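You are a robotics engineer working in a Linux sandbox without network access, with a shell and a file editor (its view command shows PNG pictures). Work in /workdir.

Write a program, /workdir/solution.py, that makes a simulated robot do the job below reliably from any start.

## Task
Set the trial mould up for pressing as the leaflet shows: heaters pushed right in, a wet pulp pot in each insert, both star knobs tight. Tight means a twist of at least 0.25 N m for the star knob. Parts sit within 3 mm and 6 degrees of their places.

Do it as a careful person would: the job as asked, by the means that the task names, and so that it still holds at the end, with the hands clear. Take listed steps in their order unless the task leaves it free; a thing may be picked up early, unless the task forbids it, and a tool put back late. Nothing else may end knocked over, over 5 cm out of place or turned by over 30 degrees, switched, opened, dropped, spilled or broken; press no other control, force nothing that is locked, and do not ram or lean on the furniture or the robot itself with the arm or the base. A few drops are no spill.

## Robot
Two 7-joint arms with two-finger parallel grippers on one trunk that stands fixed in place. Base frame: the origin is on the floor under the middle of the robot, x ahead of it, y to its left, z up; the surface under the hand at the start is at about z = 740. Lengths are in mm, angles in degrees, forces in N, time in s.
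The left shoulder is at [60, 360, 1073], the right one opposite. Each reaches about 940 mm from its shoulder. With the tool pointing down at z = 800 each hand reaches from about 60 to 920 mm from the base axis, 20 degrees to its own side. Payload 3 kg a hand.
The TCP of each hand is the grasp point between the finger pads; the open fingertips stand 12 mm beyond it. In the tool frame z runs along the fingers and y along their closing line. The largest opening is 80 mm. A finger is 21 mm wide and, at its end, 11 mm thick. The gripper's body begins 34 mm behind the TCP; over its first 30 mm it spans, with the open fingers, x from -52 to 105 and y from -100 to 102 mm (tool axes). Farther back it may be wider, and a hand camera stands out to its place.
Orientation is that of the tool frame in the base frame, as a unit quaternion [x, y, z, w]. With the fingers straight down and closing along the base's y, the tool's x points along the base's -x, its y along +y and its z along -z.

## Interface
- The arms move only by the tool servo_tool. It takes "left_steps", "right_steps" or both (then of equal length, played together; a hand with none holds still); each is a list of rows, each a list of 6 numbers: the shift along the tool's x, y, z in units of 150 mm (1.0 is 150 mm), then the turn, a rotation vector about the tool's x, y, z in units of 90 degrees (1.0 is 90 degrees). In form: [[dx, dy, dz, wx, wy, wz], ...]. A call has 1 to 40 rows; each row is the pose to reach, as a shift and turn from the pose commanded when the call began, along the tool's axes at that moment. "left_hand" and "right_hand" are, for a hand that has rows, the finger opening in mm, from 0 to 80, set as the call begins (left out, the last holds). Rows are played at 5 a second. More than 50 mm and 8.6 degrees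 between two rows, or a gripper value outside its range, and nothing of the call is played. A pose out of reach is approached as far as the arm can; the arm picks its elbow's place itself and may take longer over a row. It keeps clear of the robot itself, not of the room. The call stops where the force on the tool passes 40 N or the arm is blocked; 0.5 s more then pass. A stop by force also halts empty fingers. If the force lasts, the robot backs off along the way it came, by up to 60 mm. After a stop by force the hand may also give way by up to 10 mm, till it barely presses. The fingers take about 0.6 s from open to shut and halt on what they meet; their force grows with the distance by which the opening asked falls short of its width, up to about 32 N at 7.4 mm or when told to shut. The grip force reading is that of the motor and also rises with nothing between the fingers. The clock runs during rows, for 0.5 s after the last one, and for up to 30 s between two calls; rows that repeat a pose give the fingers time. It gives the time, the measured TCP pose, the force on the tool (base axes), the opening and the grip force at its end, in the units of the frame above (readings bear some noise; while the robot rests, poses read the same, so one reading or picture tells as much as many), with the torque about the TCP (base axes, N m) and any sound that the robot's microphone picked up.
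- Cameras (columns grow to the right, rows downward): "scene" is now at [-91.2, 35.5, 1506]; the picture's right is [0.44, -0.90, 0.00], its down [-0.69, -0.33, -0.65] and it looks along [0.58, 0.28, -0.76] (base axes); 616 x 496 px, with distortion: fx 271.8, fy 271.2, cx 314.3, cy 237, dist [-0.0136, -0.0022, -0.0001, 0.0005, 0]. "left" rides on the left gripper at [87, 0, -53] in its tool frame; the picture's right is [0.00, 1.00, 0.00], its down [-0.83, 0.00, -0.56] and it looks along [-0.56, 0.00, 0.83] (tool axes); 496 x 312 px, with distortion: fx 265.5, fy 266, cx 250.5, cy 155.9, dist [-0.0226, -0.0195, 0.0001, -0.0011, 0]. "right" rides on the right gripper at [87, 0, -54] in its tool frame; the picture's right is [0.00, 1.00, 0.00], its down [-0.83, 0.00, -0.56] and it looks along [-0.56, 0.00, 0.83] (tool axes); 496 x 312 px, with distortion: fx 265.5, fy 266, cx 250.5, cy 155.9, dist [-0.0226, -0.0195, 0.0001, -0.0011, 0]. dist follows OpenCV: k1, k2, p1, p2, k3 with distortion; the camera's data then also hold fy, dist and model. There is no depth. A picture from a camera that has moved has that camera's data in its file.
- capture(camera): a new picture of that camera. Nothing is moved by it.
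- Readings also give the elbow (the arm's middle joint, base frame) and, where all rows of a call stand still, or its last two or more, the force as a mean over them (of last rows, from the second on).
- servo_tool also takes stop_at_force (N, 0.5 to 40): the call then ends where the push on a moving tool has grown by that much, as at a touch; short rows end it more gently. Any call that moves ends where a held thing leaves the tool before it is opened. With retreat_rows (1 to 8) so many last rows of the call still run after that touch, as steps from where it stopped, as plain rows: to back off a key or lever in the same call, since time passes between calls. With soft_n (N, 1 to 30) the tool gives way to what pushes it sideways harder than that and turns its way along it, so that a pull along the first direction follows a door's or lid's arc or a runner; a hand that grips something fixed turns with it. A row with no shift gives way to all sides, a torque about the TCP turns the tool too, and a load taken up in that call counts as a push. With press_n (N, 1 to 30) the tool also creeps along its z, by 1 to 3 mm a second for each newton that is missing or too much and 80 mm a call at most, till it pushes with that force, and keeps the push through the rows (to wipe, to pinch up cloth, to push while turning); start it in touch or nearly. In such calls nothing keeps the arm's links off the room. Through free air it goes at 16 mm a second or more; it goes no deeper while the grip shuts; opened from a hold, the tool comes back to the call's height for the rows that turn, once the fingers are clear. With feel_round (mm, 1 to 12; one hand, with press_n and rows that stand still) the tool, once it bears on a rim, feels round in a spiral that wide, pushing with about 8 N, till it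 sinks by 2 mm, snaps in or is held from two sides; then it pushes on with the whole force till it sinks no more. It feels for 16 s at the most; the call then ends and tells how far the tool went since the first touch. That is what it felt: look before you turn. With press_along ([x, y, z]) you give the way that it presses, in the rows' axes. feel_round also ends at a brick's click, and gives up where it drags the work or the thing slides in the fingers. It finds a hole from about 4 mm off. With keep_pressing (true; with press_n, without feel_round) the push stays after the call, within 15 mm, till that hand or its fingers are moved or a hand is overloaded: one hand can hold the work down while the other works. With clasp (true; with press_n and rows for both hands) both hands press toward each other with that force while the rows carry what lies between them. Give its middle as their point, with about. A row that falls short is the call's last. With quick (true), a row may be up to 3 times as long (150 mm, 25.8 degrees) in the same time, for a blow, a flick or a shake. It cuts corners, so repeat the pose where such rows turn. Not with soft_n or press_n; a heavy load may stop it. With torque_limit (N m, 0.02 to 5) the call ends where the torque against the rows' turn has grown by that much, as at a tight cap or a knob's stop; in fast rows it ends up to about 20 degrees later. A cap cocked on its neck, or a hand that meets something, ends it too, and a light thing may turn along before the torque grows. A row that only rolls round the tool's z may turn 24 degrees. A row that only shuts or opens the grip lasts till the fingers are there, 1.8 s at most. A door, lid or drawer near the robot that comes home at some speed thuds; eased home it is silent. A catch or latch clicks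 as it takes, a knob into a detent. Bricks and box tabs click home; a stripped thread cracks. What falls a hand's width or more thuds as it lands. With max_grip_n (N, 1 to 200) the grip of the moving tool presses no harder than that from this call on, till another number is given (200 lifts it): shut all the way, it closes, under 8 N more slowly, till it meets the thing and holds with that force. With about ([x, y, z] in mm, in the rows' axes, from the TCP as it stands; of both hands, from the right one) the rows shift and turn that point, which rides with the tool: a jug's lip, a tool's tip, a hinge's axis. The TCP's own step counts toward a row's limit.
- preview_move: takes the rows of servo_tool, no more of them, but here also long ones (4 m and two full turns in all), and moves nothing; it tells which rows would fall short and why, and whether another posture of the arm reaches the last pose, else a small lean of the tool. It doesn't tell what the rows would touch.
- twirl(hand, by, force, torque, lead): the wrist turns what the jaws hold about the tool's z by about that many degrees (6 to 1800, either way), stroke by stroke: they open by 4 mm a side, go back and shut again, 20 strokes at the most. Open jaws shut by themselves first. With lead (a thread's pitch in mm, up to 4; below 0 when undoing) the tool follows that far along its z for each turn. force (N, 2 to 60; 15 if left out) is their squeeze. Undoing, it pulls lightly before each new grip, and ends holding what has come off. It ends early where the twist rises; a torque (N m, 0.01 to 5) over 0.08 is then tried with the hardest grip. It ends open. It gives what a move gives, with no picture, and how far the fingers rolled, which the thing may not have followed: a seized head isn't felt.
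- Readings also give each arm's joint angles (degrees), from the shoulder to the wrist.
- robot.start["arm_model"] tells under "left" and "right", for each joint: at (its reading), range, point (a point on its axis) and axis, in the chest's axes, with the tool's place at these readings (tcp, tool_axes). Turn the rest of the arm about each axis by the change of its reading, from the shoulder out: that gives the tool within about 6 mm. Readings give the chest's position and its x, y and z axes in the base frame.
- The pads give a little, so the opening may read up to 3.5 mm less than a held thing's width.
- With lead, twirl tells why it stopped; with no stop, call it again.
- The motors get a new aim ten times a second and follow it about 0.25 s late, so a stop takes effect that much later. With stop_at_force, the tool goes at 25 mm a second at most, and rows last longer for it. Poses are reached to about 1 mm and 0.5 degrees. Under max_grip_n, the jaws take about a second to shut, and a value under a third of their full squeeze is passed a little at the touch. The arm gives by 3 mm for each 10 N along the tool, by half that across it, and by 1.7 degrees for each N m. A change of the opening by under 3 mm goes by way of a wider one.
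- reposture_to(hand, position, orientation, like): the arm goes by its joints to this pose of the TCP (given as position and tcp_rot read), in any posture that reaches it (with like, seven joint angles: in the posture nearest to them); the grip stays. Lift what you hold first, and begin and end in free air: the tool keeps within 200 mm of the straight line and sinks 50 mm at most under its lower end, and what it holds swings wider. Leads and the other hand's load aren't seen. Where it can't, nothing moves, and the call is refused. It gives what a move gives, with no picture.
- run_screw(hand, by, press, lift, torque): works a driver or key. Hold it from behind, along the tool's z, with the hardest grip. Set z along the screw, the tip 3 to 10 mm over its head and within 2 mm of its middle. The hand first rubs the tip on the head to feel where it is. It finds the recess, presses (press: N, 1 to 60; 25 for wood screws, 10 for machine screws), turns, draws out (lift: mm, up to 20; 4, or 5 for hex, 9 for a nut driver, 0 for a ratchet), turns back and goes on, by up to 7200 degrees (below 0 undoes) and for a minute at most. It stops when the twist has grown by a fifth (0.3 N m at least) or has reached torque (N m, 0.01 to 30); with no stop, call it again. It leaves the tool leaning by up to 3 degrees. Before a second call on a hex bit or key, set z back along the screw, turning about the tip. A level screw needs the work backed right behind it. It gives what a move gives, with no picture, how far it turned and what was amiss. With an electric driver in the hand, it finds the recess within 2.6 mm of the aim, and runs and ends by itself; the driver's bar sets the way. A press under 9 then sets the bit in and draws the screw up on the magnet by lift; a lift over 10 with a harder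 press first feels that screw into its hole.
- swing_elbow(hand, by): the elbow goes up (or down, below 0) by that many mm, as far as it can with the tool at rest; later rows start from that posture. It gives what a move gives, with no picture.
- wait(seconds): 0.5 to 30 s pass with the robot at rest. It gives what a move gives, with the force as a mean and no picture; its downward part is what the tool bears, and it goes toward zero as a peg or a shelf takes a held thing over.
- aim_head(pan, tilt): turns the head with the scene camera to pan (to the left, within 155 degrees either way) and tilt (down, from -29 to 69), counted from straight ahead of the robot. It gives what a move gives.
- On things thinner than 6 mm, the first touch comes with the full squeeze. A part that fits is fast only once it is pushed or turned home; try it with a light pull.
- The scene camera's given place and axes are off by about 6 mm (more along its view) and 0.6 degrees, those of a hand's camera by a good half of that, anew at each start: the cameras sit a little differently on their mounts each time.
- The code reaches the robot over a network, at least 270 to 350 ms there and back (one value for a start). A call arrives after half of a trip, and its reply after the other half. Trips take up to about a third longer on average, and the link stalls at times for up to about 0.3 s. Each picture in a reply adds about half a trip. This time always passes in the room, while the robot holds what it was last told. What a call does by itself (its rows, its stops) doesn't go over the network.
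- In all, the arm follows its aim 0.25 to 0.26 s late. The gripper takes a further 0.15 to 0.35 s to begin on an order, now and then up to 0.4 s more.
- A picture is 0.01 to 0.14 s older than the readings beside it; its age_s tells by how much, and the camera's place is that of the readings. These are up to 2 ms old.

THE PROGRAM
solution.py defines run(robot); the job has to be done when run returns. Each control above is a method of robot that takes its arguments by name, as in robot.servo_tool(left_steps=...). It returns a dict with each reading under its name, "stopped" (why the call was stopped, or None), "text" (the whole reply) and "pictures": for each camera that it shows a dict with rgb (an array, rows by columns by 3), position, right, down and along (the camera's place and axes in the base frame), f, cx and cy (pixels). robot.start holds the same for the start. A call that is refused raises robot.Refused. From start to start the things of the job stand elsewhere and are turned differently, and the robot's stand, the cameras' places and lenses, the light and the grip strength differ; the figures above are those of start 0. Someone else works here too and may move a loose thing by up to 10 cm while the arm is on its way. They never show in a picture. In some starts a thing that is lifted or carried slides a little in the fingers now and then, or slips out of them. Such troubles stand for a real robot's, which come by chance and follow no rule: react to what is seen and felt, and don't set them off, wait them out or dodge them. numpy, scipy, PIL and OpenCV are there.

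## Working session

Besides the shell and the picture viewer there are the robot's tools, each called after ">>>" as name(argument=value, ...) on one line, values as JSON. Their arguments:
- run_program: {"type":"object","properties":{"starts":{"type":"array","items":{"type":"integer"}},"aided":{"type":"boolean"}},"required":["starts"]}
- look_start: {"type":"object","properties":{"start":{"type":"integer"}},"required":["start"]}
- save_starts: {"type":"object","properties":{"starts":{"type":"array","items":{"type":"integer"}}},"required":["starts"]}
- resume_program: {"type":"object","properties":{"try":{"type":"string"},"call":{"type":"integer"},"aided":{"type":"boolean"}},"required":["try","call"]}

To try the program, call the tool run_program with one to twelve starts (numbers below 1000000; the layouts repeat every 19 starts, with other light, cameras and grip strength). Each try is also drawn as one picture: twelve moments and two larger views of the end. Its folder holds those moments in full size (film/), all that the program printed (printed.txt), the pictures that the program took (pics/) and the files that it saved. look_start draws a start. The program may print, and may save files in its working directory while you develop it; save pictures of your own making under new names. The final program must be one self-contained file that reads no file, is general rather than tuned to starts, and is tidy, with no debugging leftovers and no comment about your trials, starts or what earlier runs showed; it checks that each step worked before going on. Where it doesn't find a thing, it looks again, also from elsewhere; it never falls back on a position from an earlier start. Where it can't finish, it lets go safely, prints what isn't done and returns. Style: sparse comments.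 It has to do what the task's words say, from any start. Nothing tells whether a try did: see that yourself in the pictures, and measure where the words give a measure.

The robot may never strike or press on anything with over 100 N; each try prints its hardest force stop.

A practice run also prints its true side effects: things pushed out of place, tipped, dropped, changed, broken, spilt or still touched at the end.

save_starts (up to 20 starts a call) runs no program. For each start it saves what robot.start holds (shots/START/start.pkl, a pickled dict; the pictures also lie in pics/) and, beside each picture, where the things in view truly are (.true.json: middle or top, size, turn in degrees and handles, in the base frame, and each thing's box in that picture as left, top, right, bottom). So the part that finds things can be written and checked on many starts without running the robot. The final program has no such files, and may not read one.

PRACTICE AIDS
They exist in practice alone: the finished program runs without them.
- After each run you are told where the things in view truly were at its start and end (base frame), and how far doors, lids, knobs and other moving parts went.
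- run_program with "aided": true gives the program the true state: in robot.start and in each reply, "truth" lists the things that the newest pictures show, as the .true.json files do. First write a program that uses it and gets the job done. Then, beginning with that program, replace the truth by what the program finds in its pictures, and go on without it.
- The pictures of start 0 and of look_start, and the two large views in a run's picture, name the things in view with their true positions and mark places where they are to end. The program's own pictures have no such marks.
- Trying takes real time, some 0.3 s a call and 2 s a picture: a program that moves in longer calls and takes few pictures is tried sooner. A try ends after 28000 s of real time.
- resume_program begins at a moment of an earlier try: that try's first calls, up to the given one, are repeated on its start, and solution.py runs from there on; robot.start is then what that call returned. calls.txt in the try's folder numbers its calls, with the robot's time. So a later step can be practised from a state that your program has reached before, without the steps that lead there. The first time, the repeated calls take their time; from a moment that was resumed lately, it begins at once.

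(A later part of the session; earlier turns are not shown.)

>>> run_program(starts=[19,20,21,22,23,24,25,26,27,28], aided=true)

```text
start 19: the program ran to its end; ended at 24 s after 21 calls; force stops 0; side effects: none; picture: runs/020_start19/film.png
truly, at the start (base frame, mm): cartridge heater middle [463.0, 112.0, 764.0], turned -87.0 degrees; cavity insert middle [333.0, 572.0, 760.0], turned 122.0 degrees; wet pulp pot middle [496.0, 511.0, 756.0], turned 90.0 degrees; cartridge heater middle [466.0, 55.0, 764.0], turned -87.0 degrees; cavity insert middle [416.0, 480.0, 760.0], turned -67.0 degrees; wet pulp pot middle [544.0, 593.0, 756.0], turned -66.0 degrees; cartridge heater middle [469.0, -3.0, 764.0], turned -87.0 degrees; cavity insert middle [381.0, 656.0, 760.0], turned -101.0 degrees; wet pulp pot middle [495.0, 688.0, 756.0], turned -79.0 degrees; heat sensor middle [548.0, 97.0, 759.0], turned 91.0 degrees; punch plate middle [697.0, 591.0, 760.0], turned -90.0 degrees; stop sleeve middle [603.0, 134.0, 758.0], turned -39.0 degrees; stop sleeve middle [359.0, 182.0, 758.0], turned -174.0 degrees; star knob middle [748.0, -56.0, 749.0], turned 158.0 degrees; star knob middle [571.0, -83.0, 749.0], turned 114.0 degrees; white sensor block middle [445.0, -110.0, 749.0], turned -90.0 degrees
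truly, at the end (base frame, mm): cartridge heater middle [463.0, 112.0, 764.0], turned -87.0 degrees; cavity insert middle [333.0, 572.0, 760.0], turned 122.0 degrees; wet pulp pot middle [496.0, 511.0, 756.0], turned 90.0 degrees; cartridge heater middle [466.0, 55.0, 764.0], turned -87.0 degrees; cavity insert middle [416.0, 480.0, 760.0], turned -67.0 degrees; wet pulp pot middle [544.0, 593.0, 756.0], turned -66.0 degrees; cartridge heater middle [469.0, -3.0, 764.0], turned -87.0 degrees; cavity insert middle [381.0, 656.0, 760.0], turned -101.0 degrees; wet pulp pot middle [495.0, 688.0, 756.0], turned -79.0 degrees; heat sensor middle [548.0, 97.0, 759.0], turned 91.0 degrees; punch plate middle [697.0, 591.0, 760.0], turned -90.0 degrees; stop sleeve middle [603.0, 134.0, 758.0], turned -39.0 degrees; stop sleeve middle [359.0, 182.0, 758.0], turned -174.0 degrees; star knob middle [571.0, -83.0, 749.0], turned 114.0 degrees; white heater cradle middle [469.0, 55.0, 752.0], turned -87.0 degrees; white sensor block middle [445.0, -110.0, 749.0], turned -90.0 degrees
he arm is stretched; short by 59.0 mm and 3.0 degrees; no clear posture reaches the last pose from here; it does with the tool turned by [-14.0, -4.0, 0.0] degrees about the base axes)', 'truth': [{'name': 'cartridge heater', 'centre': [463.0, 112.0, 764.0], 'size': [18.0, 18.0, 96.0], 'yaw': -87.0, 'tilt': 90, 'foot_top_z': [754.0, 774.0]}, {'name': 'cavity insert', 'centre': [333.0, 572.0, 760.0], 'size': [52.0, 52.0, 40.0], 'yaw': 122.0, 'tilt': 0, 'foot_top_z': [740.0, 780.0]}, {'name': 'wet pulp pot', 'centre': [496.0, 511.0, 756.0], 'size': [48.0, 48.0, 32.0], 'yaw': 90.0, 'tilt': 0, 'foot_top_z': [740.0, 772.0]}, {'name': 'cartridge heater', 'centre': [466.0, 55.0, 764.0], 'size': [18.0, 18.0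, 96.0], 'yaw': -87.0, 'tilt': 90, 'foot_top_z': [754.0, 774.0]}, {'name': 'cavity insert', 'centre': [416.0, 480.0, 760.0], 'size': [52.0, 52.0, 40.0], 'yaw': -67.0, 'tilt': 0, 'foot_top_z': [740.0, 780.0]}, {'name': 'wet pulp pot', 'centre': [544.0, 593.0, 756.0], 'size': [48.0, 48.0, 32.0], 'yaw': -66.0, 'tilt': 0, 'foot_top_z': [740.0, 772.0]}, {'name': 'cartridge heater', 'centre': [469.0, -3.0, 764.0], 'size': [18.0, 18.0, 96.0], 'yaw': -87.0, 'tilt': 90, 'foot_top_z': [754.0, 774.0]}, {'name': 'cavity insert', 'centre': [381.0, 656.0, 760.0], 'size': [52.0, 52.0, 40.0], 'yaw': -101.0, 'tilt': 0, 'foot_top_z': [740.0, 780.0]}, {'name': 'wet pulp pot', 'centre': [495.0, 688.0, 756.0], 'size': [48.0, 48.0, 32.0], 'yaw': -79.0, 'tilt': 0, 'foot_top_z': [740.0, 772.0]}, {'name': 'heat sensor', 'centre': [548.0, 97.0, 759.0], 'size': [15.0, 15.0, 38.0], 'yaw': 91.0, 'tilt': 0, 'foot_top_z': [740.0, 778.0]}, {'name': 'punch plate', 'centre': [697.0, 591.0, 760.0], 'size': [252.0, 48.0, 39.0], 'yaw': -90.0, 'tilt': 0, 'foot_top_z': [740.0, 779.0]}, {'name': 'stop sleeve', 'centre': [603.0, 134.0, 758.0], 'size': [25.0, 25.0, 36.0], 'yaw': -39.0, 'tilt': 0, 'foot_top_z': [740.0, 776.0]}, {'name': 'stop sleeve', 'centre': [359.0, 182.0, 758.0], 'size': [25.0, 25.0, 36.0], 'yaw': -174.0, 'tilt': 0, 'foot_top_z': [740.0, 776.0]}, {'name': 'star knob', 'centre': [748.0, -56.0, 749.0], 'size': [37.0, 37.0, 17.0], 'yaw': 158.0, 'tilt': 0, 'foot_top_z': [740.0, 757.0]}, {'name': 'star knob', 'centre': [571.0, -83.0, 749.0], 'size': [37.0, 37.0, 17.0], 'yaw': 114.0, 'tilt': 0, 'foot_top_z': [740.0, 757.0]}, {'name': 'white heater cradle', 'centre': [469.0, 55.0, 752.0], 'size': [170.0, 100.0, 25.0], 'yaw': -87.0, 'tilt': 0, 'foot_top_z': [740.0, 765.0]}], 'pictures': {}}

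start 20: the program ran to its end; ended at 24 s after 21 calls; force stops 0; side effects: none; picture: runs/020_start20/film.png
truly, at the start (base frame, mm): cartridge heater middle [536.0, -7.0, 764.0], turned -55.0 degrees; cavity insert middle [461.0, 432.0, 760.0], turned -23.0 degrees; wet pulp pot middle [475.0, 312.0, 756.0], turned -50.0 degrees; cartridge heater middle [569.0, -55.0, 764.0], turned -55.0 degrees; cavity insert middle [460.0, 507.0, 760.0], turned -90.0 degrees; wet pulp pot middle [571.0, 420.0, 756.0], turned -58.0 degrees; cartridge heater middle [603.0, -102.0, 764.0], turned -55.0 degrees; cavity insert middle [431.0, 596.0, 760.0], turned -33.0 degrees; wet pulp pot middle [552.0, 627.0, 756.0], turned -67.0 degrees; heat sensor middle [432.0, 161.0, 759.0], turned 98.0 degrees; punch plate middle [630.0, 637.0, 758.0], turned -82.0 degrees; stop sleeve middle [494.0, 167.0, 758.0], turned 18.0 degrees; stop sleeve middle [741.0, -95.0, 758.0], turned 96.0 degrees; star knob middle [574.0, -259.0, 749.0], turned -144.0 degrees; star knob middle [827.0, -118.0, 749.0], turned -69.0 degrees; mould base middle [605.0, 200.0, 794.0], turned -90.0 degrees
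truly, at the end (base frame, mm): cartridge heater middle [536.0, -7.0, 764.0], turned -55.0 degrees; cavity insert middle [461.0, 432.0, 760.0], turned -23.0 degrees; wet pulp pot middle [475.0, 312.0, 756.0], turned -50.0 degrees; cartridge heater middle [569.0, -55.0, 764.0], turned -55.0 degrees; cavity insert middle [460.0, 507.0, 760.0], turned -90.0 degrees; wet pulp pot middle [571.0, 420.0, 756.0], turned -58.0 degrees; cartridge heater middle [603.0, -102.0, 764.0], turned -55.0 degrees; cavity insert middle [431.0, 596.0, 760.0], turned -33.0 degrees; wet pulp pot middle [552.0, 627.0, 756.0], turned -67.0 degrees; heat sensor middle [432.0, 161.0, 759.0], turned 98.0 degrees; punch plate middle [630.0, 637.0, 758.0], turned -82.0 degrees; stop sleeve middle [494.0, 167.0, 758.0], turned 18.0 degrees; stop sleeve middle [741.0, -95.0, 758.0], turned 96.0 degrees; star knob middle [574.0, -259.0, 749.0], turned -144.0 degrees; star knob middle [827.0, -118.0, 749.0], turned -69.0 degrees; white heater cradle middle [571.0, -52.0, 752.0], turned -55.0 degrees
m is stretched; short by 58.0 mm and 3.0 degrees; no clear posture reaches the last pose from here; it does with the tool turned by [-14.0, -4.0, 0.0] degrees about the base axes)', 'truth': [{'name': 'cartridge heater', 'centre': [536.0, -7.0, 764.0], 'size': [18.0, 18.0, 96.0], 'yaw': -55.0, 'tilt': 90, 'foot_top_z': [754.0, 774.0]}, {'name': 'cavity insert', 'centre': [461.0, 432.0, 760.0], 'size': [52.0, 52.0, 40.0], 'yaw': -23.0, 'tilt': 0, 'foot_top_z': [740.0, 780.0]}, {'name': 'wet pulp pot', 'centre': [475.0, 312.0, 756.0], 'size': [48.0, 48.0, 32.0], 'yaw': -50.0, 'tilt': 0, 'foot_top_z': [740.0, 772.0]}, {'name': 'cartridge heater', 'centre': [569.0, -55.0, 764.0], 'size': [18.0, 18.0, 96.0], 'yaw':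 -55.0, 'tilt': 90, 'foot_top_z': [754.0, 774.0]}, {'name': 'cavity insert', 'centre': [460.0, 507.0, 760.0], 'size': [52.0, 52.0, 40.0], 'yaw': -90.0, 'tilt': 0, 'foot_top_z': [740.0, 780.0]}, {'name': 'wet pulp pot', 'centre': [571.0, 420.0, 756.0], 'size': [48.0, 48.0, 32.0], 'yaw': -58.0, 'tilt': 0, 'foot_top_z': [740.0, 772.0]}, {'name': 'cartridge heater', 'centre': [603.0, -102.0, 764.0], 'size': [18.0, 18.0, 96.0], 'yaw': -55.0, 'tilt': 90, 'foot_top_z': [754.0, 774.0]}, {'name': 'cavity insert', 'centre': [431.0, 596.0, 760.0], 'size': [52.0, 52.0, 40.0], 'yaw': -33.0, 'tilt': 0, 'foot_top_z': [740.0, 780.0]}, {'name': 'wet pulp pot', 'centre': [552.0, 627.0, 756.0], 'size': [48.0, 48.0, 32.0], 'yaw': -67.0, 'tilt': 0, 'foot_top_z': [740.0, 772.0]}, {'name': 'heat sensor', 'centre': [432.0, 161.0, 759.0], 'size': [15.0, 15.0, 38.0], 'yaw': 98.0, 'tilt': 0, 'foot_top_z': [740.0, 778.0]}, {'name': 'punch plate', 'centre': [630.0, 637.0, 758.0], 'size': [252.0, 48.0, 39.0], 'yaw': -82.0, 'tilt': 65, 'foot_top_z': [728.0, 788.0]}, {'name': 'stop sleeve', 'centre': [494.0, 167.0, 758.0], 'size': [25.0, 25.0, 36.0], 'yaw': 18.0, 'tilt': 0, 'foot_top_z': [740.0, 776.0]}, {'name': 'stop sleeve', 'centre': [741.0, -95.0, 758.0], 'size': [25.0, 25.0, 36.0], 'yaw': 96.0, 'tilt': 0, 'foot_top_z': [740.0, 776.0]}, {'name': 'star knob', 'centre': [574.0, -259.0, 749.0], 'size': [37.0, 37.0, 17.0], 'yaw': -144.0, 'tilt': 0, 'foot_top_z': [740.0, 757.0]}, {'name': 'star knob', 'centre': [827.0, -118.0, 749.0], 'size': [37.0, 37.0, 17.0], 'yaw': -69.0, 'tilt': 0, 'foot_top_z': [740.0, 757.0]}, {'name': 'white heater cradle', 'centre': [571.0, -52.0, 752.0], 'size': [170.0, 100.0, 25.0], 'yaw': -55.0, 'tilt': 0, 'foot_top_z': [740.0, 765.0]}], 'pictures': {}}

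start 21: the program ran to its end; ended at 25 s after 21 calls; force stops 0; side effects: none; picture: runs/020_start21/film.png
truly, at the start (base frame, mm): cartridge heater middle [482.0, -78.0, 764.0], turned -96.0 degrees; cavity insert middle [491.0, 305.0, 760.0], turned 119.0 degrees; wet pulp pot middle [465.0, 191.0, 756.0], turned 164.0 degrees; cartridge heater middle [476.0, -135.0, 764.0], turned -96.0 degrees; cavity insert middle [443.0, 507.0, 760.0], turned 170.0 degrees; wet pulp pot middle [569.0, 461.0, 756.0], turned -20.0 degrees; cartridge heater middle [470.0, -193.0, 764.0], turned -96.0 degrees; cavity insert middle [480.0, 597.0, 760.0], turned 169.0 degrees; wet pulp pot middle [601.0, 576.0, 756.0], turned -80.0 degrees; heat sensor middle [733.0, -219.0, 759.0], turned 54.0 degrees; punch plate middle [746.0, 459.0, 763.0], turned 86.0 degrees; stop sleeve middle [459.0, -318.0, 758.0], turned 75.0 degrees; stop sleeve middle [648.0, -73.0, 758.0], turned 118.0 degrees; star knob middle [635.0, -363.0, 749.0], turned -147.0 degrees; star knob middle [766.0, -272.0, 749.0], turned -149.0 degrees; white sensor block middle [495.0, -260.0, 749.0], turned -90.0 degrees
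truly, at the end (base frame, mm): cartridge heater middle [482.0, -78.0, 764.0], turned -96.0 degrees; cavity insert middle [491.0, 305.0, 760.0], turned 119.0 degrees; wet pulp pot middle [465.0, 191.0, 756.0], turned 164.0 degrees; cartridge heater middle [476.0, -135.0, 764.0], turned -96.0 degrees; cavity insert middle [443.0, 507.0, 760.0], turned 170.0 degrees; wet pulp pot middle [569.0, 461.0, 756.0], turned -20.0 degrees; cartridge heater middle [470.0, -193.0, 764.0], turned -96.0 degrees; cavity insert middle [480.0, 597.0, 760.0], turned 169.0 degrees; wet pulp pot middle [601.0, 576.0, 756.0], turned -80.0 degrees; heat sensor middle [733.0, -219.0, 759.0], turned 54.0 degrees; punch plate middle [746.0, 459.0, 763.0], turned 86.0 degrees; stop sleeve middle [459.0, -318.0, 758.0], turned 75.0 degrees; stop sleeve middle [648.0, -73.0, 758.0], turned 118.0 degrees; star knob middle [635.0, -363.0, 749.0], turned -147.0 degrees; star knob middle [766.0, -272.0, 749.0], turned -149.0 degrees; white heater cradle middle [479.0, -135.0, 752.0], turned -96.0 degrees
stretched; short by 58.0 mm and 3.0 degrees; no clear posture reaches the last pose from here; it does with the tool turned by [-14.0, -4.0, 0.0] degrees about the base axes)', 'truth': [{'name': 'cartridge heater', 'centre': [482.0, -78.0, 764.0], 'size': [18.0, 18.0, 96.0], 'yaw': -96.0, 'tilt': 90, 'foot_top_z': [754.0, 774.0]}, {'name': 'cavity insert', 'centre': [491.0, 305.0, 760.0], 'size': [52.0, 52.0, 40.0], 'yaw': 119.0, 'tilt': 0, 'foot_top_z': [740.0, 780.0]}, {'name': 'wet pulp pot', 'centre': [465.0, 191.0, 756.0], 'size': [48.0, 48.0, 32.0], 'yaw': 164.0, 'tilt': 0, 'foot_top_z': [740.0, 772.0]}, {'name': 'cartridge heater', 'centre': [476.0, -135.0, 764.0], 'size': [18.0, 18.0, 96.0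], 'yaw': -96.0, 'tilt': 90, 'foot_top_z': [754.0, 774.0]}, {'name': 'cavity insert', 'centre': [443.0, 507.0, 760.0], 'size': [52.0, 52.0, 40.0], 'yaw': 170.0, 'tilt': 0, 'foot_top_z': [740.0, 780.0]}, {'name': 'wet pulp pot', 'centre': [569.0, 461.0, 756.0], 'size': [48.0, 48.0, 32.0], 'yaw': -20.0, 'tilt': 0, 'foot_top_z': [740.0, 772.0]}, {'name': 'cartridge heater', 'centre': [470.0, -193.0, 764.0], 'size': [18.0, 18.0, 96.0], 'yaw': -96.0, 'tilt': 90, 'foot_top_z': [754.0, 774.0]}, {'name': 'cavity insert', 'centre': [480.0, 597.0, 760.0], 'size': [52.0, 52.0, 40.0], 'yaw': 169.0, 'tilt': 0, 'foot_top_z': [740.0, 780.0]}, {'name': 'wet pulp pot', 'centre': [601.0, 576.0, 756.0], 'size': [48.0, 48.0, 32.0], 'yaw': -80.0, 'tilt': 0, 'foot_top_z': [740.0, 772.0]}, {'name': 'heat sensor', 'centre': [733.0, -219.0, 759.0], 'size': [15.0, 15.0, 38.0], 'yaw': 54.0, 'tilt': 0, 'foot_top_z': [740.0, 778.0]}, {'name': 'punch plate', 'centre': [746.0, 459.0, 763.0], 'size': [252.0, 48.0, 39.0], 'yaw': 86.0, 'tilt': 2, 'foot_top_z': [738.0, 788.0]}, {'name': 'stop sleeve', 'centre': [459.0, -318.0, 758.0], 'size': [25.0, 25.0, 36.0], 'yaw': 75.0, 'tilt': 0, 'foot_top_z': [740.0, 776.0]}, {'name': 'stop sleeve', 'centre': [648.0, -73.0, 758.0], 'size': [25.0, 25.0, 36.0], 'yaw': 118.0, 'tilt': 0, 'foot_top_z': [740.0, 776.0]}, {'name': 'star knob', 'centre': [635.0, -363.0, 749.0], 'size': [37.0, 37.0, 17.0], 'yaw': -147.0, 'tilt': 0, 'foot_top_z': [740.0, 757.0]}, {'name': 'star knob', 'centre': [766.0, -272.0, 749.0], 'size': [37.0, 37.0, 17.0], 'yaw': -149.0, 'tilt': 0, 'foot_top_z': [740.0, 757.0]}, {'name': 'white heater cradle', 'centre': [479.0, -135.0, 752.0], 'size': [170.0, 100.0, 25.0], 'yaw': -96.0, 'tilt': 0, 'foot_top_z': [740.0, 765.0]}], 'pictures': {}}

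start 22: the program ran to its end; ended at 25 s after 21 calls; force stops 0; side effects: none; picture: runs/020_start22/film.png
truly, at the start (base frame, mm): cartridge heater middle [483.0, -67.0, 764.0], turned -78.0 degrees; cavity insert middle [481.0, 272.0, 760.0], turned -104.0 degrees; wet pulp pot middle [582.0, 384.0, 756.0], turned -113.0 degrees; cartridge heater middle [495.0, -124.0, 764.0], turned -78.0 degrees; cavity insert middle [446.0, 394.0, 760.0], turned -72.0 degrees; wet pulp pot middle [559.0, 462.0, 756.0], turned -91.0 degrees; cartridge heater middle [507.0, -180.0, 764.0], turned -78.0 degrees; cavity insert middle [421.0, 474.0, 760.0], turned -80.0 degrees; wet pulp pot middle [547.0, 538.0, 756.0], turned -68.0 degrees; heat sensor middle [743.0, -175.0, 759.0], turned 164.0 degrees; punch plate middle [640.0, 647.0, 760.0], turned -10.0 degrees; stop sleeve middle [519.0, 13.0, 758.0], turned -99.0 degrees; stop sleeve middle [393.0, -63.0, 758.0], turned -131.0 degrees; star knob middle [625.0, -294.0, 749.0], turned -106.0 degrees; star knob middle [671.0, -103.0, 749.0], turned -169.0 degrees; mould base middle [605.0, 150.0, 794.0], turned -90.0 degrees
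truly, at the end (base frame, mm): cartridge heater middle [483.0, -67.0, 764.0], turned -78.0 degrees; cavity insert middle [481.0, 272.0, 760.0], turned -104.0 degrees; wet pulp pot middle [582.0, 384.0, 756.0], turned -113.0 degrees; cartridge heater middle [495.0, -124.0, 764.0], turned -78.0 degrees; cavity insert middle [446.0, 394.0, 760.0], turned -72.0 degrees; wet pulp pot middle [559.0, 462.0, 756.0], turned -91.0 degrees; cartridge heater middle [507.0, -180.0, 764.0], turned -78.0 degrees; cavity insert middle [421.0, 474.0, 760.0], turned -80.0 degrees; wet pulp pot middle [547.0, 538.0, 756.0], turned -68.0 degrees; heat sensor middle [743.0, -175.0, 759.0], turned 164.0 degrees; punch plate middle [640.0, 647.0, 760.0], turned -10.0 degrees; stop sleeve middle [519.0, 13.0, 758.0], turned -99.0 degrees; stop sleeve middle [393.0, -63.0, 758.0], turned -131.0 degrees; star knob middle [625.0, -294.0, 749.0], turned -106.0 degrees; star knob middle [671.0, -103.0, 749.0], turned -169.0 degrees; white heater cradle middle [498.0, -122.0, 752.0], turned -78.0 degrees
tched; short by 58.0 mm and 3.0 degrees; no clear posture reaches the last pose from here; it does with the tool turned by [-14.0, -4.0, 0.0] degrees about the base axes)', 'truth': [{'name': 'cartridge heater', 'centre': [483.0, -67.0, 764.0], 'size': [18.0, 18.0, 96.0], 'yaw': -78.0, 'tilt': 90, 'foot_top_z': [754.0, 774.0]}, {'name': 'cavity insert', 'centre': [481.0, 272.0, 760.0], 'size': [52.0, 52.0, 40.0], 'yaw': -104.0, 'tilt': 0, 'foot_top_z': [740.0, 780.0]}, {'name': 'wet pulp pot', 'centre': [582.0, 384.0, 756.0], 'size': [48.0, 48.0, 32.0], 'yaw': -113.0, 'tilt': 0, 'foot_top_z': [740.0, 772.0]}, {'name': 'cartridge heater', 'centre': [495.0, -124.0, 764.0], 'size': [18.0, 18.0, 96.0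], 'yaw': -78.0, 'tilt': 90, 'foot_top_z': [754.0, 774.0]}, {'name': 'cavity insert', 'centre': [446.0, 394.0, 760.0], 'size': [52.0, 52.0, 40.0], 'yaw': -72.0, 'tilt': 0, 'foot_top_z': [740.0, 780.0]}, {'name': 'wet pulp pot', 'centre': [559.0, 462.0, 756.0], 'size': [48.0, 48.0, 32.0], 'yaw': -91.0, 'tilt': 0, 'foot_top_z': [740.0, 772.0]}, {'name': 'cartridge heater', 'centre': [507.0, -180.0, 764.0], 'size': [18.0, 18.0, 96.0], 'yaw': -78.0, 'tilt': 90, 'foot_top_z': [754.0, 774.0]}, {'name': 'cavity insert', 'centre': [421.0, 474.0, 760.0], 'size': [52.0, 52.0, 40.0], 'yaw': -80.0, 'tilt': 0, 'foot_top_z': [740.0, 780.0]}, {'name': 'wet pulp pot', 'centre': [547.0, 538.0, 756.0], 'size': [48.0, 48.0, 32.0], 'yaw': -68.0, 'tilt': 0, 'foot_top_z': [740.0, 772.0]}, {'name': 'heat sensor', 'centre': [743.0, -175.0, 759.0], 'size': [15.0, 15.0, 38.0], 'yaw': 164.0, 'tilt': 0, 'foot_top_z': [740.0, 778.0]}, {'name': 'punch plate', 'centre': [640.0, 647.0, 760.0], 'size': [252.0, 48.0, 39.0], 'yaw': -10.0, 'tilt': 0, 'foot_top_z': [740.0, 779.0]}, {'name': 'stop sleeve', 'centre': [519.0, 13.0, 758.0], 'size': [25.0, 25.0, 36.0], 'yaw': -99.0, 'tilt': 0, 'foot_top_z': [740.0, 776.0]}, {'name': 'stop sleeve', 'centre': [393.0, -63.0, 758.0], 'size': [25.0, 25.0, 36.0], 'yaw': -131.0, 'tilt': 0, 'foot_top_z': [740.0, 776.0]}, {'name': 'star knob', 'centre': [625.0, -294.0, 749.0], 'size': [37.0, 37.0, 17.0], 'yaw': -106.0, 'tilt': 0, 'foot_top_z': [740.0, 757.0]}, {'name': 'star knob', 'centre': [671.0, -103.0, 749.0], 'size': [37.0, 37.0, 17.0], 'yaw': -169.0, 'tilt': 0, 'foot_top_z': [740.0, 757.0]}, {'name': 'white heater cradle', 'centre': [498.0, -122.0, 752.0], 'size': [170.0, 100.0, 25.0], 'yaw': -78.0, 'tilt': 0, 'foot_top_z': [740.0, 765.0]}], 'pictures': {}}

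start 23: the program ran to its end; ended at 26 s after 21 calls; force stops 0; side effects: none; picture: runs/020_start23/film.png
truly, at the start (base frame, mm): cartridge heater middle [334.0, -52.0, 764.0], turned -91.0 degrees; cavity insert middle [377.0, 169.0, 760.0], turned -6.0 degrees; wet pulp pot middle [455.0, 282.0, 756.0], turned 93.0 degrees; cartridge heater middle [333.0, -110.0, 764.0], turned -91.0 degrees; cavity insert middle [347.0, 388.0, 760.0], turned 98.0 degrees; wet pulp pot middle [421.0, 483.0, 756.0], turned -14.0 degrees; cartridge heater middle [332.0, -168.0, 764.0], turned -91.0 degrees; cavity insert middle [301.0, 504.0, 760.0], turned 98.0 degrees; wet pulp pot middle [416.0, 564.0, 756.0], turned 102.0 degrees; heat sensor middle [311.0, -315.0, 759.0], turned 165.0 degrees; punch plate middle [634.0, 348.0, 760.0], turned 95.0 degrees; stop sleeve middle [545.0, -125.0, 758.0], turned 19.0 degrees; stop sleeve middle [627.0, 60.0, 758.0], turned -86.0 degrees; star knob middle [482.0, -271.0, 749.0], turned 137.0 degrees; star knob middle [654.0, -217.0, 749.0], turned -7.0 degrees; white sensor block middle [395.0, -310.0, 749.0], turned -90.0 degrees
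truly, at the end (base frame, mm): cartridge heater middle [334.0, -52.0, 764.0], turned -91.0 degrees; cavity insert middle [377.0, 169.0, 760.0], turned -6.0 degrees; wet pulp pot middle [455.0, 282.0, 756.0], turned 93.0 degrees; cartridge heater middle [333.0, -110.0, 764.0], turned -91.0 degrees; cavity insert middle [347.0, 388.0, 760.0], turned 98.0 degrees; wet pulp pot middle [421.0, 483.0, 756.0], turned -14.0 degrees; cartridge heater middle [332.0, -168.0, 764.0], turned -91.0 degrees; cavity insert middle [301.0, 504.0, 760.0], turned 98.0 degrees; wet pulp pot middle [416.0, 564.0, 756.0], turned 102.0 degrees; heat sensor middle [311.0, -315.0, 759.0], turned 165.0 degrees; punch plate middle [634.0, 348.0, 760.0], turned 95.0 degrees; stop sleeve middle [545.0, -125.0, 758.0], turned 19.0 degrees; stop sleeve middle [627.0, 60.0, 758.0], turned -86.0 degrees; star knob middle [482.0, -271.0, 749.0], turned 137.0 degrees; star knob middle [654.0, -217.0, 749.0], turned -7.0 degrees; mould base middle [505.0, 100.0, 794.0], turned -90.0 degrees
w 1: the arm is stretched; short by 58.0 mm and 3.0 degrees; no clear posture reaches the last pose from here; it does with the tool turned by [-14.0, -4.0, 0.0] degrees about the base axes)', 'truth': [{'name': 'cartridge heater', 'centre': [334.0, -52.0, 764.0], 'size': [18.0, 18.0, 96.0], 'yaw': -91.0, 'tilt': 90, 'foot_top_z': [754.0, 774.0]}, {'name': 'cavity insert', 'centre': [377.0, 169.0, 760.0], 'size': [52.0, 52.0, 40.0], 'yaw': -6.0, 'tilt': 0, 'foot_top_z': [740.0, 780.0]}, {'name': 'wet pulp pot', 'centre': [455.0, 282.0, 756.0], 'size': [48.0, 48.0, 32.0], 'yaw': 93.0, 'tilt': 0, 'foot_top_z': [740.0, 772.0]}, {'name': 'cartridge heater', 'centre': [333.0, -110.0, 764.0], 'size': [18.0, 18.0, 96.0], 'yaw':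 -91.0, 'tilt': 90, 'foot_top_z': [754.0, 774.0]}, {'name': 'cavity insert', 'centre': [347.0, 388.0, 760.0], 'size': [52.0, 52.0, 40.0], 'yaw': 98.0, 'tilt': 0, 'foot_top_z': [740.0, 780.0]}, {'name': 'wet pulp pot', 'centre': [421.0, 483.0, 756.0], 'size': [48.0, 48.0, 32.0], 'yaw': -14.0, 'tilt': 0, 'foot_top_z': [740.0, 772.0]}, {'name': 'cartridge heater', 'centre': [332.0, -168.0, 764.0], 'size': [18.0, 18.0, 96.0], 'yaw': -91.0, 'tilt': 90, 'foot_top_z': [754.0, 774.0]}, {'name': 'cavity insert', 'centre': [301.0, 504.0, 760.0], 'size': [52.0, 52.0, 40.0], 'yaw': 98.0, 'tilt': 0, 'foot_top_z': [740.0, 780.0]}, {'name': 'wet pulp pot', 'centre': [416.0, 564.0, 756.0], 'size': [48.0, 48.0, 32.0], 'yaw': 102.0, 'tilt': 0, 'foot_top_z': [740.0, 772.0]}, {'name': 'heat sensor', 'centre': [311.0, -315.0, 759.0], 'size': [15.0, 15.0, 38.0], 'yaw': 165.0, 'tilt': 0, 'foot_top_z': [740.0, 778.0]}, {'name': 'punch plate', 'centre': [634.0, 348.0, 760.0], 'size': [252.0, 48.0, 39.0], 'yaw': 95.0, 'tilt': 0, 'foot_top_z': [740.0, 779.0]}, {'name': 'stop sleeve', 'centre': [545.0, -125.0, 758.0], 'size': [25.0, 25.0, 36.0], 'yaw': 19.0, 'tilt': 0, 'foot_top_z': [740.0, 776.0]}, {'name': 'stop sleeve', 'centre': [627.0, 60.0, 758.0], 'size': [25.0, 25.0, 36.0], 'yaw': -86.0, 'tilt': 0, 'foot_top_z': [740.0, 776.0]}, {'name': 'star knob', 'centre': [482.0, -271.0, 749.0], 'size': [37.0, 37.0, 17.0], 'yaw': 137.0, 'tilt': 0, 'foot_top_z': [740.0, 757.0]}, {'name': 'star knob', 'centre': [654.0, -217.0, 749.0], 'size': [37.0, 37.0, 17.0], 'yaw': -7.0, 'tilt': 0, 'foot_top_z': [740.0, 757.0]}, {'name': 'mould base', 'centre': [505.0, 100.0, 794.0], 'size': [264.0, 108.0, 107.0], 'yaw': -90.0, 'tilt': 0, 'foot_top_z': [740.0, 847.0]}], 'pictures': {}}

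start 24: the program ran to its end; ended at 27 s after 21 calls; force stops 0; side effects: none; picture: runs/020_start24/film.png
truly, at the start (base frame, mm): cartridge heater middle [423.0, 38.0, 764.0], turned -100.0 degrees; cavity insert middle [411.0, 327.0, 760.0], turned 149.0 degrees; wet pulp pot middle [488.0, 440.0, 756.0], turned -82.0 degrees; cartridge heater middle [413.0, -19.0, 764.0], turned -100.0 degrees; cavity insert middle [394.0, 446.0, 760.0], turned 118.0 degrees; wet pulp pot middle [564.0, 476.0, 756.0], turned -116.0 degrees; cartridge heater middle [403.0, -76.0, 764.0], turned -100.0 degrees; cavity insert middle [381.0, 635.0, 760.0], turned -178.0 degrees; wet pulp pot middle [578.0, 602.0, 756.0], turned 9.0 degrees; heat sensor middle [672.0, 97.0, 759.0], turned 75.0 degrees; punch plate middle [707.0, 523.0, 759.0], turned 80.0 degrees; stop sleeve middle [518.0, 70.0, 758.0], turned 26.0 degrees; stop sleeve middle [380.0, 170.0, 758.0], turned 42.0 degrees; star knob middle [615.0, -71.0, 749.0], turned 93.0 degrees; star knob middle [659.0, -144.0, 749.0], turned 132.0 degrees; mould base middle [555.0, 250.0, 794.0], turned -90.0 degrees
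truly, at the end (base frame, mm): cartridge heater middle [423.0, 38.0, 764.0], turned -100.0 degrees; cavity insert middle [411.0, 327.0, 760.0], turned 149.0 degrees; wet pulp pot middle [488.0, 440.0, 756.0], turned -82.0 degrees; cartridge heater middle [413.0, -19.0, 764.0], turned -100.0 degrees; cavity insert middle [394.0, 446.0, 760.0], turned 118.0 degrees; wet pulp pot middle [564.0, 476.0, 756.0], turned -116.0 degrees; cartridge heater middle [403.0, -76.0, 764.0], turned -100.0 degrees; cavity insert middle [381.0, 635.0, 760.0], turned -178.0 degrees; wet pulp pot middle [578.0, 602.0, 756.0], turned 9.0 degrees; punch plate middle [707.0, 523.0, 759.0], turned 80.0 degrees; stop sleeve middle [518.0, 70.0, 758.0], turned 26.0 degrees; stop sleeve middle [380.0, 170.0, 758.0], turned 42.0 degrees; star knob middle [615.0, -71.0, 749.0], turned 93.0 degrees; star knob middle [659.0, -144.0, 749.0], turned 132.0 degrees; white heater cradle middle [416.0, -19.0, 752.0], turned -100.0 degrees; white sensor block middle [445.0, -160.0, 749.0], turned -90.0 degrees
 arm is stretched; short by 58.0 mm and 3.0 degrees; no clear posture reaches the last pose from here; it does with the tool turned by [-14.0, -4.0, 0.0] degrees about the base axes)', 'truth': [{'name': 'cartridge heater', 'centre': [423.0, 38.0, 764.0], 'size': [18.0, 18.0, 96.0], 'yaw': -100.0, 'tilt': 90, 'foot_top_z': [754.0, 774.0]}, {'name': 'cavity insert', 'centre': [411.0, 327.0, 760.0], 'size': [52.0, 52.0, 40.0], 'yaw': 149.0, 'tilt': 0, 'foot_top_z': [740.0, 780.0]}, {'name': 'wet pulp pot', 'centre': [488.0, 440.0, 756.0], 'size': [48.0, 48.0, 32.0], 'yaw': -82.0, 'tilt': 0, 'foot_top_z': [740.0, 772.0]}, {'name': 'cartridge heater', 'centre': [413.0, -19.0, 764.0], 'size': [18.0, 18.0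, 96.0], 'yaw': -100.0, 'tilt': 90, 'foot_top_z': [754.0, 774.0]}, {'name': 'cavity insert', 'centre': [394.0, 446.0, 760.0], 'size': [52.0, 52.0, 40.0], 'yaw': 118.0, 'tilt': 0, 'foot_top_z': [740.0, 780.0]}, {'name': 'wet pulp pot', 'centre': [564.0, 476.0, 756.0], 'size': [48.0, 48.0, 32.0], 'yaw': -116.0, 'tilt': 0, 'foot_top_z': [740.0, 772.0]}, {'name': 'cartridge heater', 'centre': [403.0, -76.0, 764.0], 'size': [18.0, 18.0, 96.0], 'yaw': -100.0, 'tilt': 90, 'foot_top_z': [754.0, 774.0]}, {'name': 'cavity insert', 'centre': [381.0, 635.0, 760.0], 'size': [52.0, 52.0, 40.0], 'yaw': -178.0, 'tilt': 0, 'foot_top_z': [740.0, 780.0]}, {'name': 'wet pulp pot', 'centre': [578.0, 602.0, 756.0], 'size': [48.0, 48.0, 32.0], 'yaw': 9.0, 'tilt': 0, 'foot_top_z': [740.0, 772.0]}, {'name': 'heat sensor', 'centre': [672.0, 97.0, 759.0], 'size': [15.0, 15.0, 38.0], 'yaw': 75.0, 'tilt': 0, 'foot_top_z': [740.0, 778.0]}, {'name': 'punch plate', 'centre': [707.0, 523.0, 759.0], 'size': [252.0, 48.0, 39.0], 'yaw': 80.0, 'tilt': 69, 'foot_top_z': [730.0, 788.0]}, {'name': 'stop sleeve', 'centre': [518.0, 70.0, 758.0], 'size': [25.0, 25.0, 36.0], 'yaw': 26.0, 'tilt': 0, 'foot_top_z': [740.0, 776.0]}, {'name': 'stop sleeve', 'centre': [380.0, 170.0, 758.0], 'size': [25.0, 25.0, 36.0], 'yaw': 42.0, 'tilt': 0, 'foot_top_z': [740.0, 776.0]}, {'name': 'star knob', 'centre': [615.0, -71.0, 749.0], 'size': [37.0, 37.0, 17.0], 'yaw': 93.0, 'tilt': 0, 'foot_top_z': [740.0, 757.0]}, {'name': 'star knob', 'centre': [659.0, -144.0, 749.0], 'size': [37.0, 37.0, 17.0], 'yaw': 132.0, 'tilt': 0, 'foot_top_z': [740.0, 757.0]}, {'name': 'white heater cradle', 'centre': [416.0, -19.0, 752.0], 'size': [170.0, 100.0, 25.0], 'yaw': -100.0, 'tilt': 0, 'foot_top_z': [740.0, 765.0]}], 'pictures': {}}

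start 25: the program ran to its end; ended at 24 s after 21 calls; force stops 0; side effects: none; picture: runs/020_start25/film.png
truly, at the start (base frame, mm): cartridge heater middle [444.0, 146.0, 764.0], turned -76.0 degrees; cavity insert middle [419.0, 540.0, 760.0], turned -98.0 degrees; wet pulp pot middle [496.0, 412.0, 756.0], turned 144.0 degrees; cartridge heater middle [457.0, 89.0, 764.0], turned -76.0 degrees; cavity insert middle [478.0, 690.0, 760.0], turned 175.0 degrees; wet pulp pot middle [578.0, 707.0, 756.0], turned 32.0 degrees; cartridge heater middle [471.0, 33.0, 764.0], turned -76.0 degrees; cavity insert middle [425.0, 789.0, 760.0], turned -55.0 degrees; wet pulp pot middle [612.0, 794.0, 756.0], turned 64.0 degrees; heat sensor middle [758.0, -111.0, 759.0], turned -64.0 degrees; punch plate middle [721.0, 687.0, 767.0], turned -86.0 degrees; stop sleeve middle [788.0, 339.0, 758.0], turned 169.0 degrees; stop sleeve middle [472.0, -159.0, 758.0], turned -33.0 degrees; star knob middle [644.0, -19.0, 749.0], turned 81.0 degrees; star knob middle [748.0, 42.0, 749.0], turned 50.0 degrees; mould base middle [605.0, 350.0, 794.0], turned -90.0 degrees
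truly, at the end (base frame, mm): cartridge heater middle [444.0, 146.0, 764.0], turned -76.0 degrees; cavity insert middle [419.0, 540.0, 760.0], turned -98.0 degrees; wet pulp pot middle [496.0, 412.0, 756.0], turned 144.0 degrees; cartridge heater middle [457.0, 89.0, 764.0], turned -76.0 degrees; cavity insert middle [478.0, 690.0, 760.0], turned 175.0 degrees; wet pulp pot middle [578.0, 707.0, 756.0], turned 32.0 degrees; cartridge heater middle [471.0, 33.0, 764.0], turned -76.0 degrees; cavity insert middle [425.0, 789.0, 760.0], turned -55.0 degrees; wet pulp pot middle [612.0, 794.0, 756.0], turned 64.0 degrees; heat sensor middle [758.0, -111.0, 759.0], turned -64.0 degrees; punch plate middle [721.0, 687.0, 767.0], turned -86.0 degrees; stop sleeve middle [788.0, 339.0, 758.0], turned 169.0 degrees; stop sleeve middle [472.0, -159.0, 758.0], turned -33.0 degrees; star knob middle [644.0, -19.0, 749.0], turned 81.0 degrees; white heater cradle middle [460.0, 91.0, 752.0], turned -76.0 degrees; white sensor block middle [495.0, -60.0, 749.0], turned -90.0 degrees
 the arm is stretched; short by 58.0 mm and 3.0 degrees; no clear posture reaches the last pose from here; it does with the tool turned by [-14.0, -4.0, 0.0] degrees about the base axes)', 'truth': [{'name': 'cartridge heater', 'centre': [444.0, 146.0, 764.0], 'size': [18.0, 18.0, 96.0], 'yaw': -76.0, 'tilt': 90, 'foot_top_z': [754.0, 774.0]}, {'name': 'cavity insert', 'centre': [419.0, 540.0, 760.0], 'size': [52.0, 52.0, 40.0], 'yaw': -98.0, 'tilt': 0, 'foot_top_z': [740.0, 780.0]}, {'name': 'wet pulp pot', 'centre': [496.0, 412.0, 756.0], 'size': [48.0, 48.0, 32.0], 'yaw': 144.0, 'tilt': 0, 'foot_top_z': [740.0, 772.0]}, {'name': 'cartridge heater', 'centre': [457.0, 89.0, 764.0], 'size': [18.0, 18.0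, 96.0], 'yaw': -76.0, 'tilt': 90, 'foot_top_z': [754.0, 774.0]}, {'name': 'cavity insert', 'centre': [478.0, 690.0, 760.0], 'size': [52.0, 52.0, 40.0], 'yaw': 175.0, 'tilt': 0, 'foot_top_z': [740.0, 780.0]}, {'name': 'wet pulp pot', 'centre': [578.0, 707.0, 756.0], 'size': [48.0, 48.0, 32.0], 'yaw': 32.0, 'tilt': 0, 'foot_top_z': [740.0, 772.0]}, {'name': 'cartridge heater', 'centre': [471.0, 33.0, 764.0], 'size': [18.0, 18.0, 96.0], 'yaw': -76.0, 'tilt': 90, 'foot_top_z': [754.0, 774.0]}, {'name': 'cavity insert', 'centre': [425.0, 789.0, 760.0], 'size': [52.0, 52.0, 40.0], 'yaw': -55.0, 'tilt': 0, 'foot_top_z': [740.0, 780.0]}, {'name': 'wet pulp pot', 'centre': [612.0, 794.0, 756.0], 'size': [48.0, 48.0, 32.0], 'yaw': 64.0, 'tilt': 0, 'foot_top_z': [740.0, 772.0]}, {'name': 'heat sensor', 'centre': [758.0, -111.0, 759.0], 'size': [15.0, 15.0, 38.0], 'yaw': -64.0, 'tilt': 0, 'foot_top_z': [740.0, 778.0]}, {'name': 'punch plate', 'centre': [721.0, 687.0, 767.0], 'size': [252.0, 48.0, 39.0], 'yaw': -86.0, 'tilt': 0, 'foot_top_z': [748.0, 787.0]}, {'name': 'stop sleeve', 'centre': [788.0, 339.0, 758.0], 'size': [25.0, 25.0, 36.0], 'yaw': 169.0, 'tilt': 0, 'foot_top_z': [740.0, 776.0]}, {'name': 'stop sleeve', 'centre': [472.0, -159.0, 758.0], 'size': [25.0, 25.0, 36.0], 'yaw': -33.0, 'tilt': 0, 'foot_top_z': [740.0, 776.0]}, {'name': 'star knob', 'centre': [644.0, -19.0, 749.0], 'size': [37.0, 37.0, 17.0], 'yaw': 81.0, 'tilt': 0, 'foot_top_z': [740.0, 757.0]}, {'name': 'star knob', 'centre': [748.0, 42.0, 749.0], 'size': [37.0, 37.0, 17.0], 'yaw': 50.0, 'tilt': 0, 'foot_top_z': [740.0, 757.0]}, {'name': 'white heater cradle', 'centre': [460.0, 91.0, 752.0], 'size': [170.0, 100.0, 25.0], 'yaw': -76.0, 'tilt': 0, 'foot_top_z': [740.0, 765.0]}], 'pictures': {}}

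start 26: the program ran to its end; ended at 26 s after 21 calls; force stops 0; side effects: none; picture: runs/020_start26/film.png
truly, at the start (base frame, mm): cartridge heater middle [416.0, -25.0, 764.0], turned -94.0 degrees; cavity insert middle [366.0, 368.0, 760.0], turned -52.0 degrees; wet pulp pot middle [482.0, 402.0, 756.0], turned -38.0 degrees; cartridge heater middle [412.0, -83.0, 764.0], turned -94.0 degrees; cavity insert middle [317.0, 496.0, 760.0], turned 169.0 degrees; wet pulp pot middle [484.0, 518.0, 756.0], turned -130.0 degrees; cartridge heater middle [408.0, -141.0, 764.0], turned -94.0 degrees; cavity insert middle [328.0, 665.0, 760.0], turned 110.0 degrees; wet pulp pot middle [455.0, 651.0, 756.0], turned 34.0 degrees; heat sensor middle [518.0, -148.0, 759.0], turned -56.0 degrees; punch plate middle [648.0, 469.0, 760.0], turned -90.0 degrees; stop sleeve middle [354.0, 213.0, 758.0], turned 177.0 degrees; stop sleeve middle [318.0, 49.0, 758.0], turned 36.0 degrees; star knob middle [464.0, -240.0, 749.0], turned 122.0 degrees; star knob middle [574.0, -266.0, 749.0], turned -178.0 degrees; mould base middle [505.0, 200.0, 794.0], turned -90.0 degrees
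truly, at the end (base frame, mm): cartridge heater middle [416.0, -25.0, 764.0], turned -94.0 degrees; cavity insert middle [366.0, 368.0, 760.0], turned -52.0 degrees; wet pulp pot middle [482.0, 402.0, 756.0], turned -38.0 degrees; cartridge heater middle [412.0, -83.0, 764.0], turned -94.0 degrees; cavity insert middle [317.0, 496.0, 760.0], turned 169.0 degrees; wet pulp pot middle [484.0, 518.0, 756.0], turned -130.0 degrees; cartridge heater middle [408.0, -141.0, 764.0], turned -94.0 degrees; cavity insert middle [328.0, 665.0, 760.0], turned 110.0 degrees; wet pulp pot middle [455.0, 651.0, 756.0], turned 34.0 degrees; heat sensor middle [518.0, -148.0, 759.0], turned -56.0 degrees; punch plate middle [648.0, 469.0, 760.0], turned -90.0 degrees; stop sleeve middle [354.0, 213.0, 758.0], turned 177.0 degrees; stop sleeve middle [318.0, 49.0, 758.0], turned 36.0 degrees; star knob middle [464.0, -240.0, 749.0], turned 122.0 degrees; star knob middle [574.0, -266.0, 749.0], turned -178.0 degrees; white heater cradle middle [415.0, -83.0, 752.0], turned -94.0 degrees
is stretched; short by 58.0 mm and 3.0 degrees; no clear posture reaches the last pose from here; it does with the tool turned by [-14.0, -4.0, 0.0] degrees about the base axes)', 'truth': [{'name': 'cartridge heater', 'centre': [416.0, -25.0, 764.0], 'size': [18.0, 18.0, 96.0], 'yaw': -94.0, 'tilt': 90, 'foot_top_z': [754.0, 774.0]}, {'name': 'cavity insert', 'centre': [366.0, 368.0, 760.0], 'size': [52.0, 52.0, 40.0], 'yaw': -52.0, 'tilt': 0, 'foot_top_z': [740.0, 780.0]}, {'name': 'wet pulp pot', 'centre': [482.0, 402.0, 756.0], 'size': [48.0, 48.0, 32.0], 'yaw': -38.0, 'tilt': 0, 'foot_top_z': [740.0, 772.0]}, {'name': 'cartridge heater', 'centre': [412.0, -83.0, 764.0], 'size': [18.0, 18.0, 96.0],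 'yaw': -94.0, 'tilt': 90, 'foot_top_z': [754.0, 774.0]}, {'name': 'cavity insert', 'centre': [317.0, 496.0, 760.0], 'size': [52.0, 52.0, 40.0], 'yaw': 169.0, 'tilt': 0, 'foot_top_z': [740.0, 780.0]}, {'name': 'wet pulp pot', 'centre': [484.0, 518.0, 756.0], 'size': [48.0, 48.0, 32.0], 'yaw': -130.0, 'tilt': 0, 'foot_top_z': [740.0, 772.0]}, {'name': 'cartridge heater', 'centre': [408.0, -141.0, 764.0], 'size': [18.0, 18.0, 96.0], 'yaw': -94.0, 'tilt': 90, 'foot_top_z': [754.0, 774.0]}, {'name': 'cavity insert', 'centre': [328.0, 665.0, 760.0], 'size': [52.0, 52.0, 40.0], 'yaw': 110.0, 'tilt': 0, 'foot_top_z': [740.0, 780.0]}, {'name': 'wet pulp pot', 'centre': [455.0, 651.0, 756.0], 'size': [48.0, 48.0, 32.0], 'yaw': 34.0, 'tilt': 0, 'foot_top_z': [740.0, 772.0]}, {'name': 'heat sensor', 'centre': [518.0, -148.0, 759.0], 'size': [15.0, 15.0, 38.0], 'yaw': -56.0, 'tilt': 0, 'foot_top_z': [740.0, 778.0]}, {'name': 'punch plate', 'centre': [648.0, 469.0, 760.0], 'size': [252.0, 48.0, 39.0], 'yaw': -90.0, 'tilt': 0, 'foot_top_z': [740.0, 779.0]}, {'name': 'stop sleeve', 'centre': [354.0, 213.0, 758.0], 'size': [25.0, 25.0, 36.0], 'yaw': 177.0, 'tilt': 0, 'foot_top_z': [740.0, 776.0]}, {'name': 'stop sleeve', 'centre': [318.0, 49.0, 758.0], 'size': [25.0, 25.0, 36.0], 'yaw': 36.0, 'tilt': 0, 'foot_top_z': [740.0, 776.0]}, {'name': 'star knob', 'centre': [464.0, -240.0, 749.0], 'size': [37.0, 37.0, 17.0], 'yaw': 122.0, 'tilt': 0, 'foot_top_z': [740.0, 757.0]}, {'name': 'star knob', 'centre': [574.0, -266.0, 749.0], 'size': [37.0, 37.0, 17.0], 'yaw': -178.0, 'tilt': 0, 'foot_top_z': [740.0, 757.0]}, {'name': 'white heater cradle', 'centre': [415.0, -83.0, 752.0], 'size': [170.0, 100.0, 25.0], 'yaw': -94.0, 'tilt': 0, 'foot_top_z': [740.0, 765.0]}], 'pictures': {}}

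start 27: the program ran to its end; ended at 24 s after 21 calls; force stops 0; side effects: none; picture: runs/020_start27/film.png
truly, at the start (base frame, mm): cartridge heater middle [395.0, -107.0, 764.0], turned -89.0 degrees; cavity insert middle [354.0, 228.0, 760.0], turned 20.0 degrees; wet pulp pot middle [486.0, 284.0, 756.0], turned 177.0 degrees; cartridge heater middle [396.0, -165.0, 764.0], turned -89.0 degrees; cavity insert middle [323.0, 374.0, 760.0], turned 86.0 degrees; wet pulp pot middle [396.0, 370.0, 756.0], turned -96.0 degrees; cartridge heater middle [397.0, -223.0, 764.0], turned -89.0 degrees; cavity insert middle [392.0, 568.0, 760.0], turned -122.0 degrees; wet pulp pot middle [393.0, 453.0, 756.0], turned -107.0 degrees; heat sensor middle [482.0, -229.0, 759.0], turned -40.0 degrees; punch plate middle [614.0, 397.0, 763.0], turned -70.0 degrees; stop sleeve middle [543.0, -73.0, 758.0], turned -59.0 degrees; stop sleeve middle [360.0, 118.0, 758.0], turned -41.0 degrees; star knob middle [533.0, -320.0, 749.0], turned -107.0 degrees; star knob middle [620.0, -208.0, 749.0], turned 94.0 degrees; mould base middle [505.0, 100.0, 794.0], turned -90.0 degrees
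truly, at the end (base frame, mm): cartridge heater middle [395.0, -107.0, 764.0], turned -89.0 degrees; cavity insert middle [354.0, 228.0, 760.0], turned 20.0 degrees; wet pulp pot middle [486.0, 284.0, 756.0], turned 177.0 degrees; cartridge heater middle [396.0, -165.0, 764.0], turned -89.0 degrees; cavity insert middle [323.0, 374.0, 760.0], turned 86.0 degrees; wet pulp pot middle [396.0, 370.0, 756.0], turned -96.0 degrees; cartridge heater middle [397.0, -223.0, 764.0], turned -89.0 degrees; cavity insert middle [392.0, 568.0, 760.0], turned -122.0 degrees; wet pulp pot middle [393.0, 453.0, 756.0], turned -107.0 degrees; heat sensor middle [482.0, -229.0, 759.0], turned -40.0 degrees; punch plate middle [614.0, 397.0, 763.0], turned -70.0 degrees; stop sleeve middle [543.0, -73.0, 758.0], turned -59.0 degrees; stop sleeve middle [360.0, 118.0, 758.0], turned -41.0 degrees; star knob middle [533.0, -320.0, 749.0], turned -107.0 degrees; star knob middle [620.0, -208.0, 749.0], turned 94.0 degrees; mould base middle [505.0, 100.0, 794.0], turned -90.0 degrees
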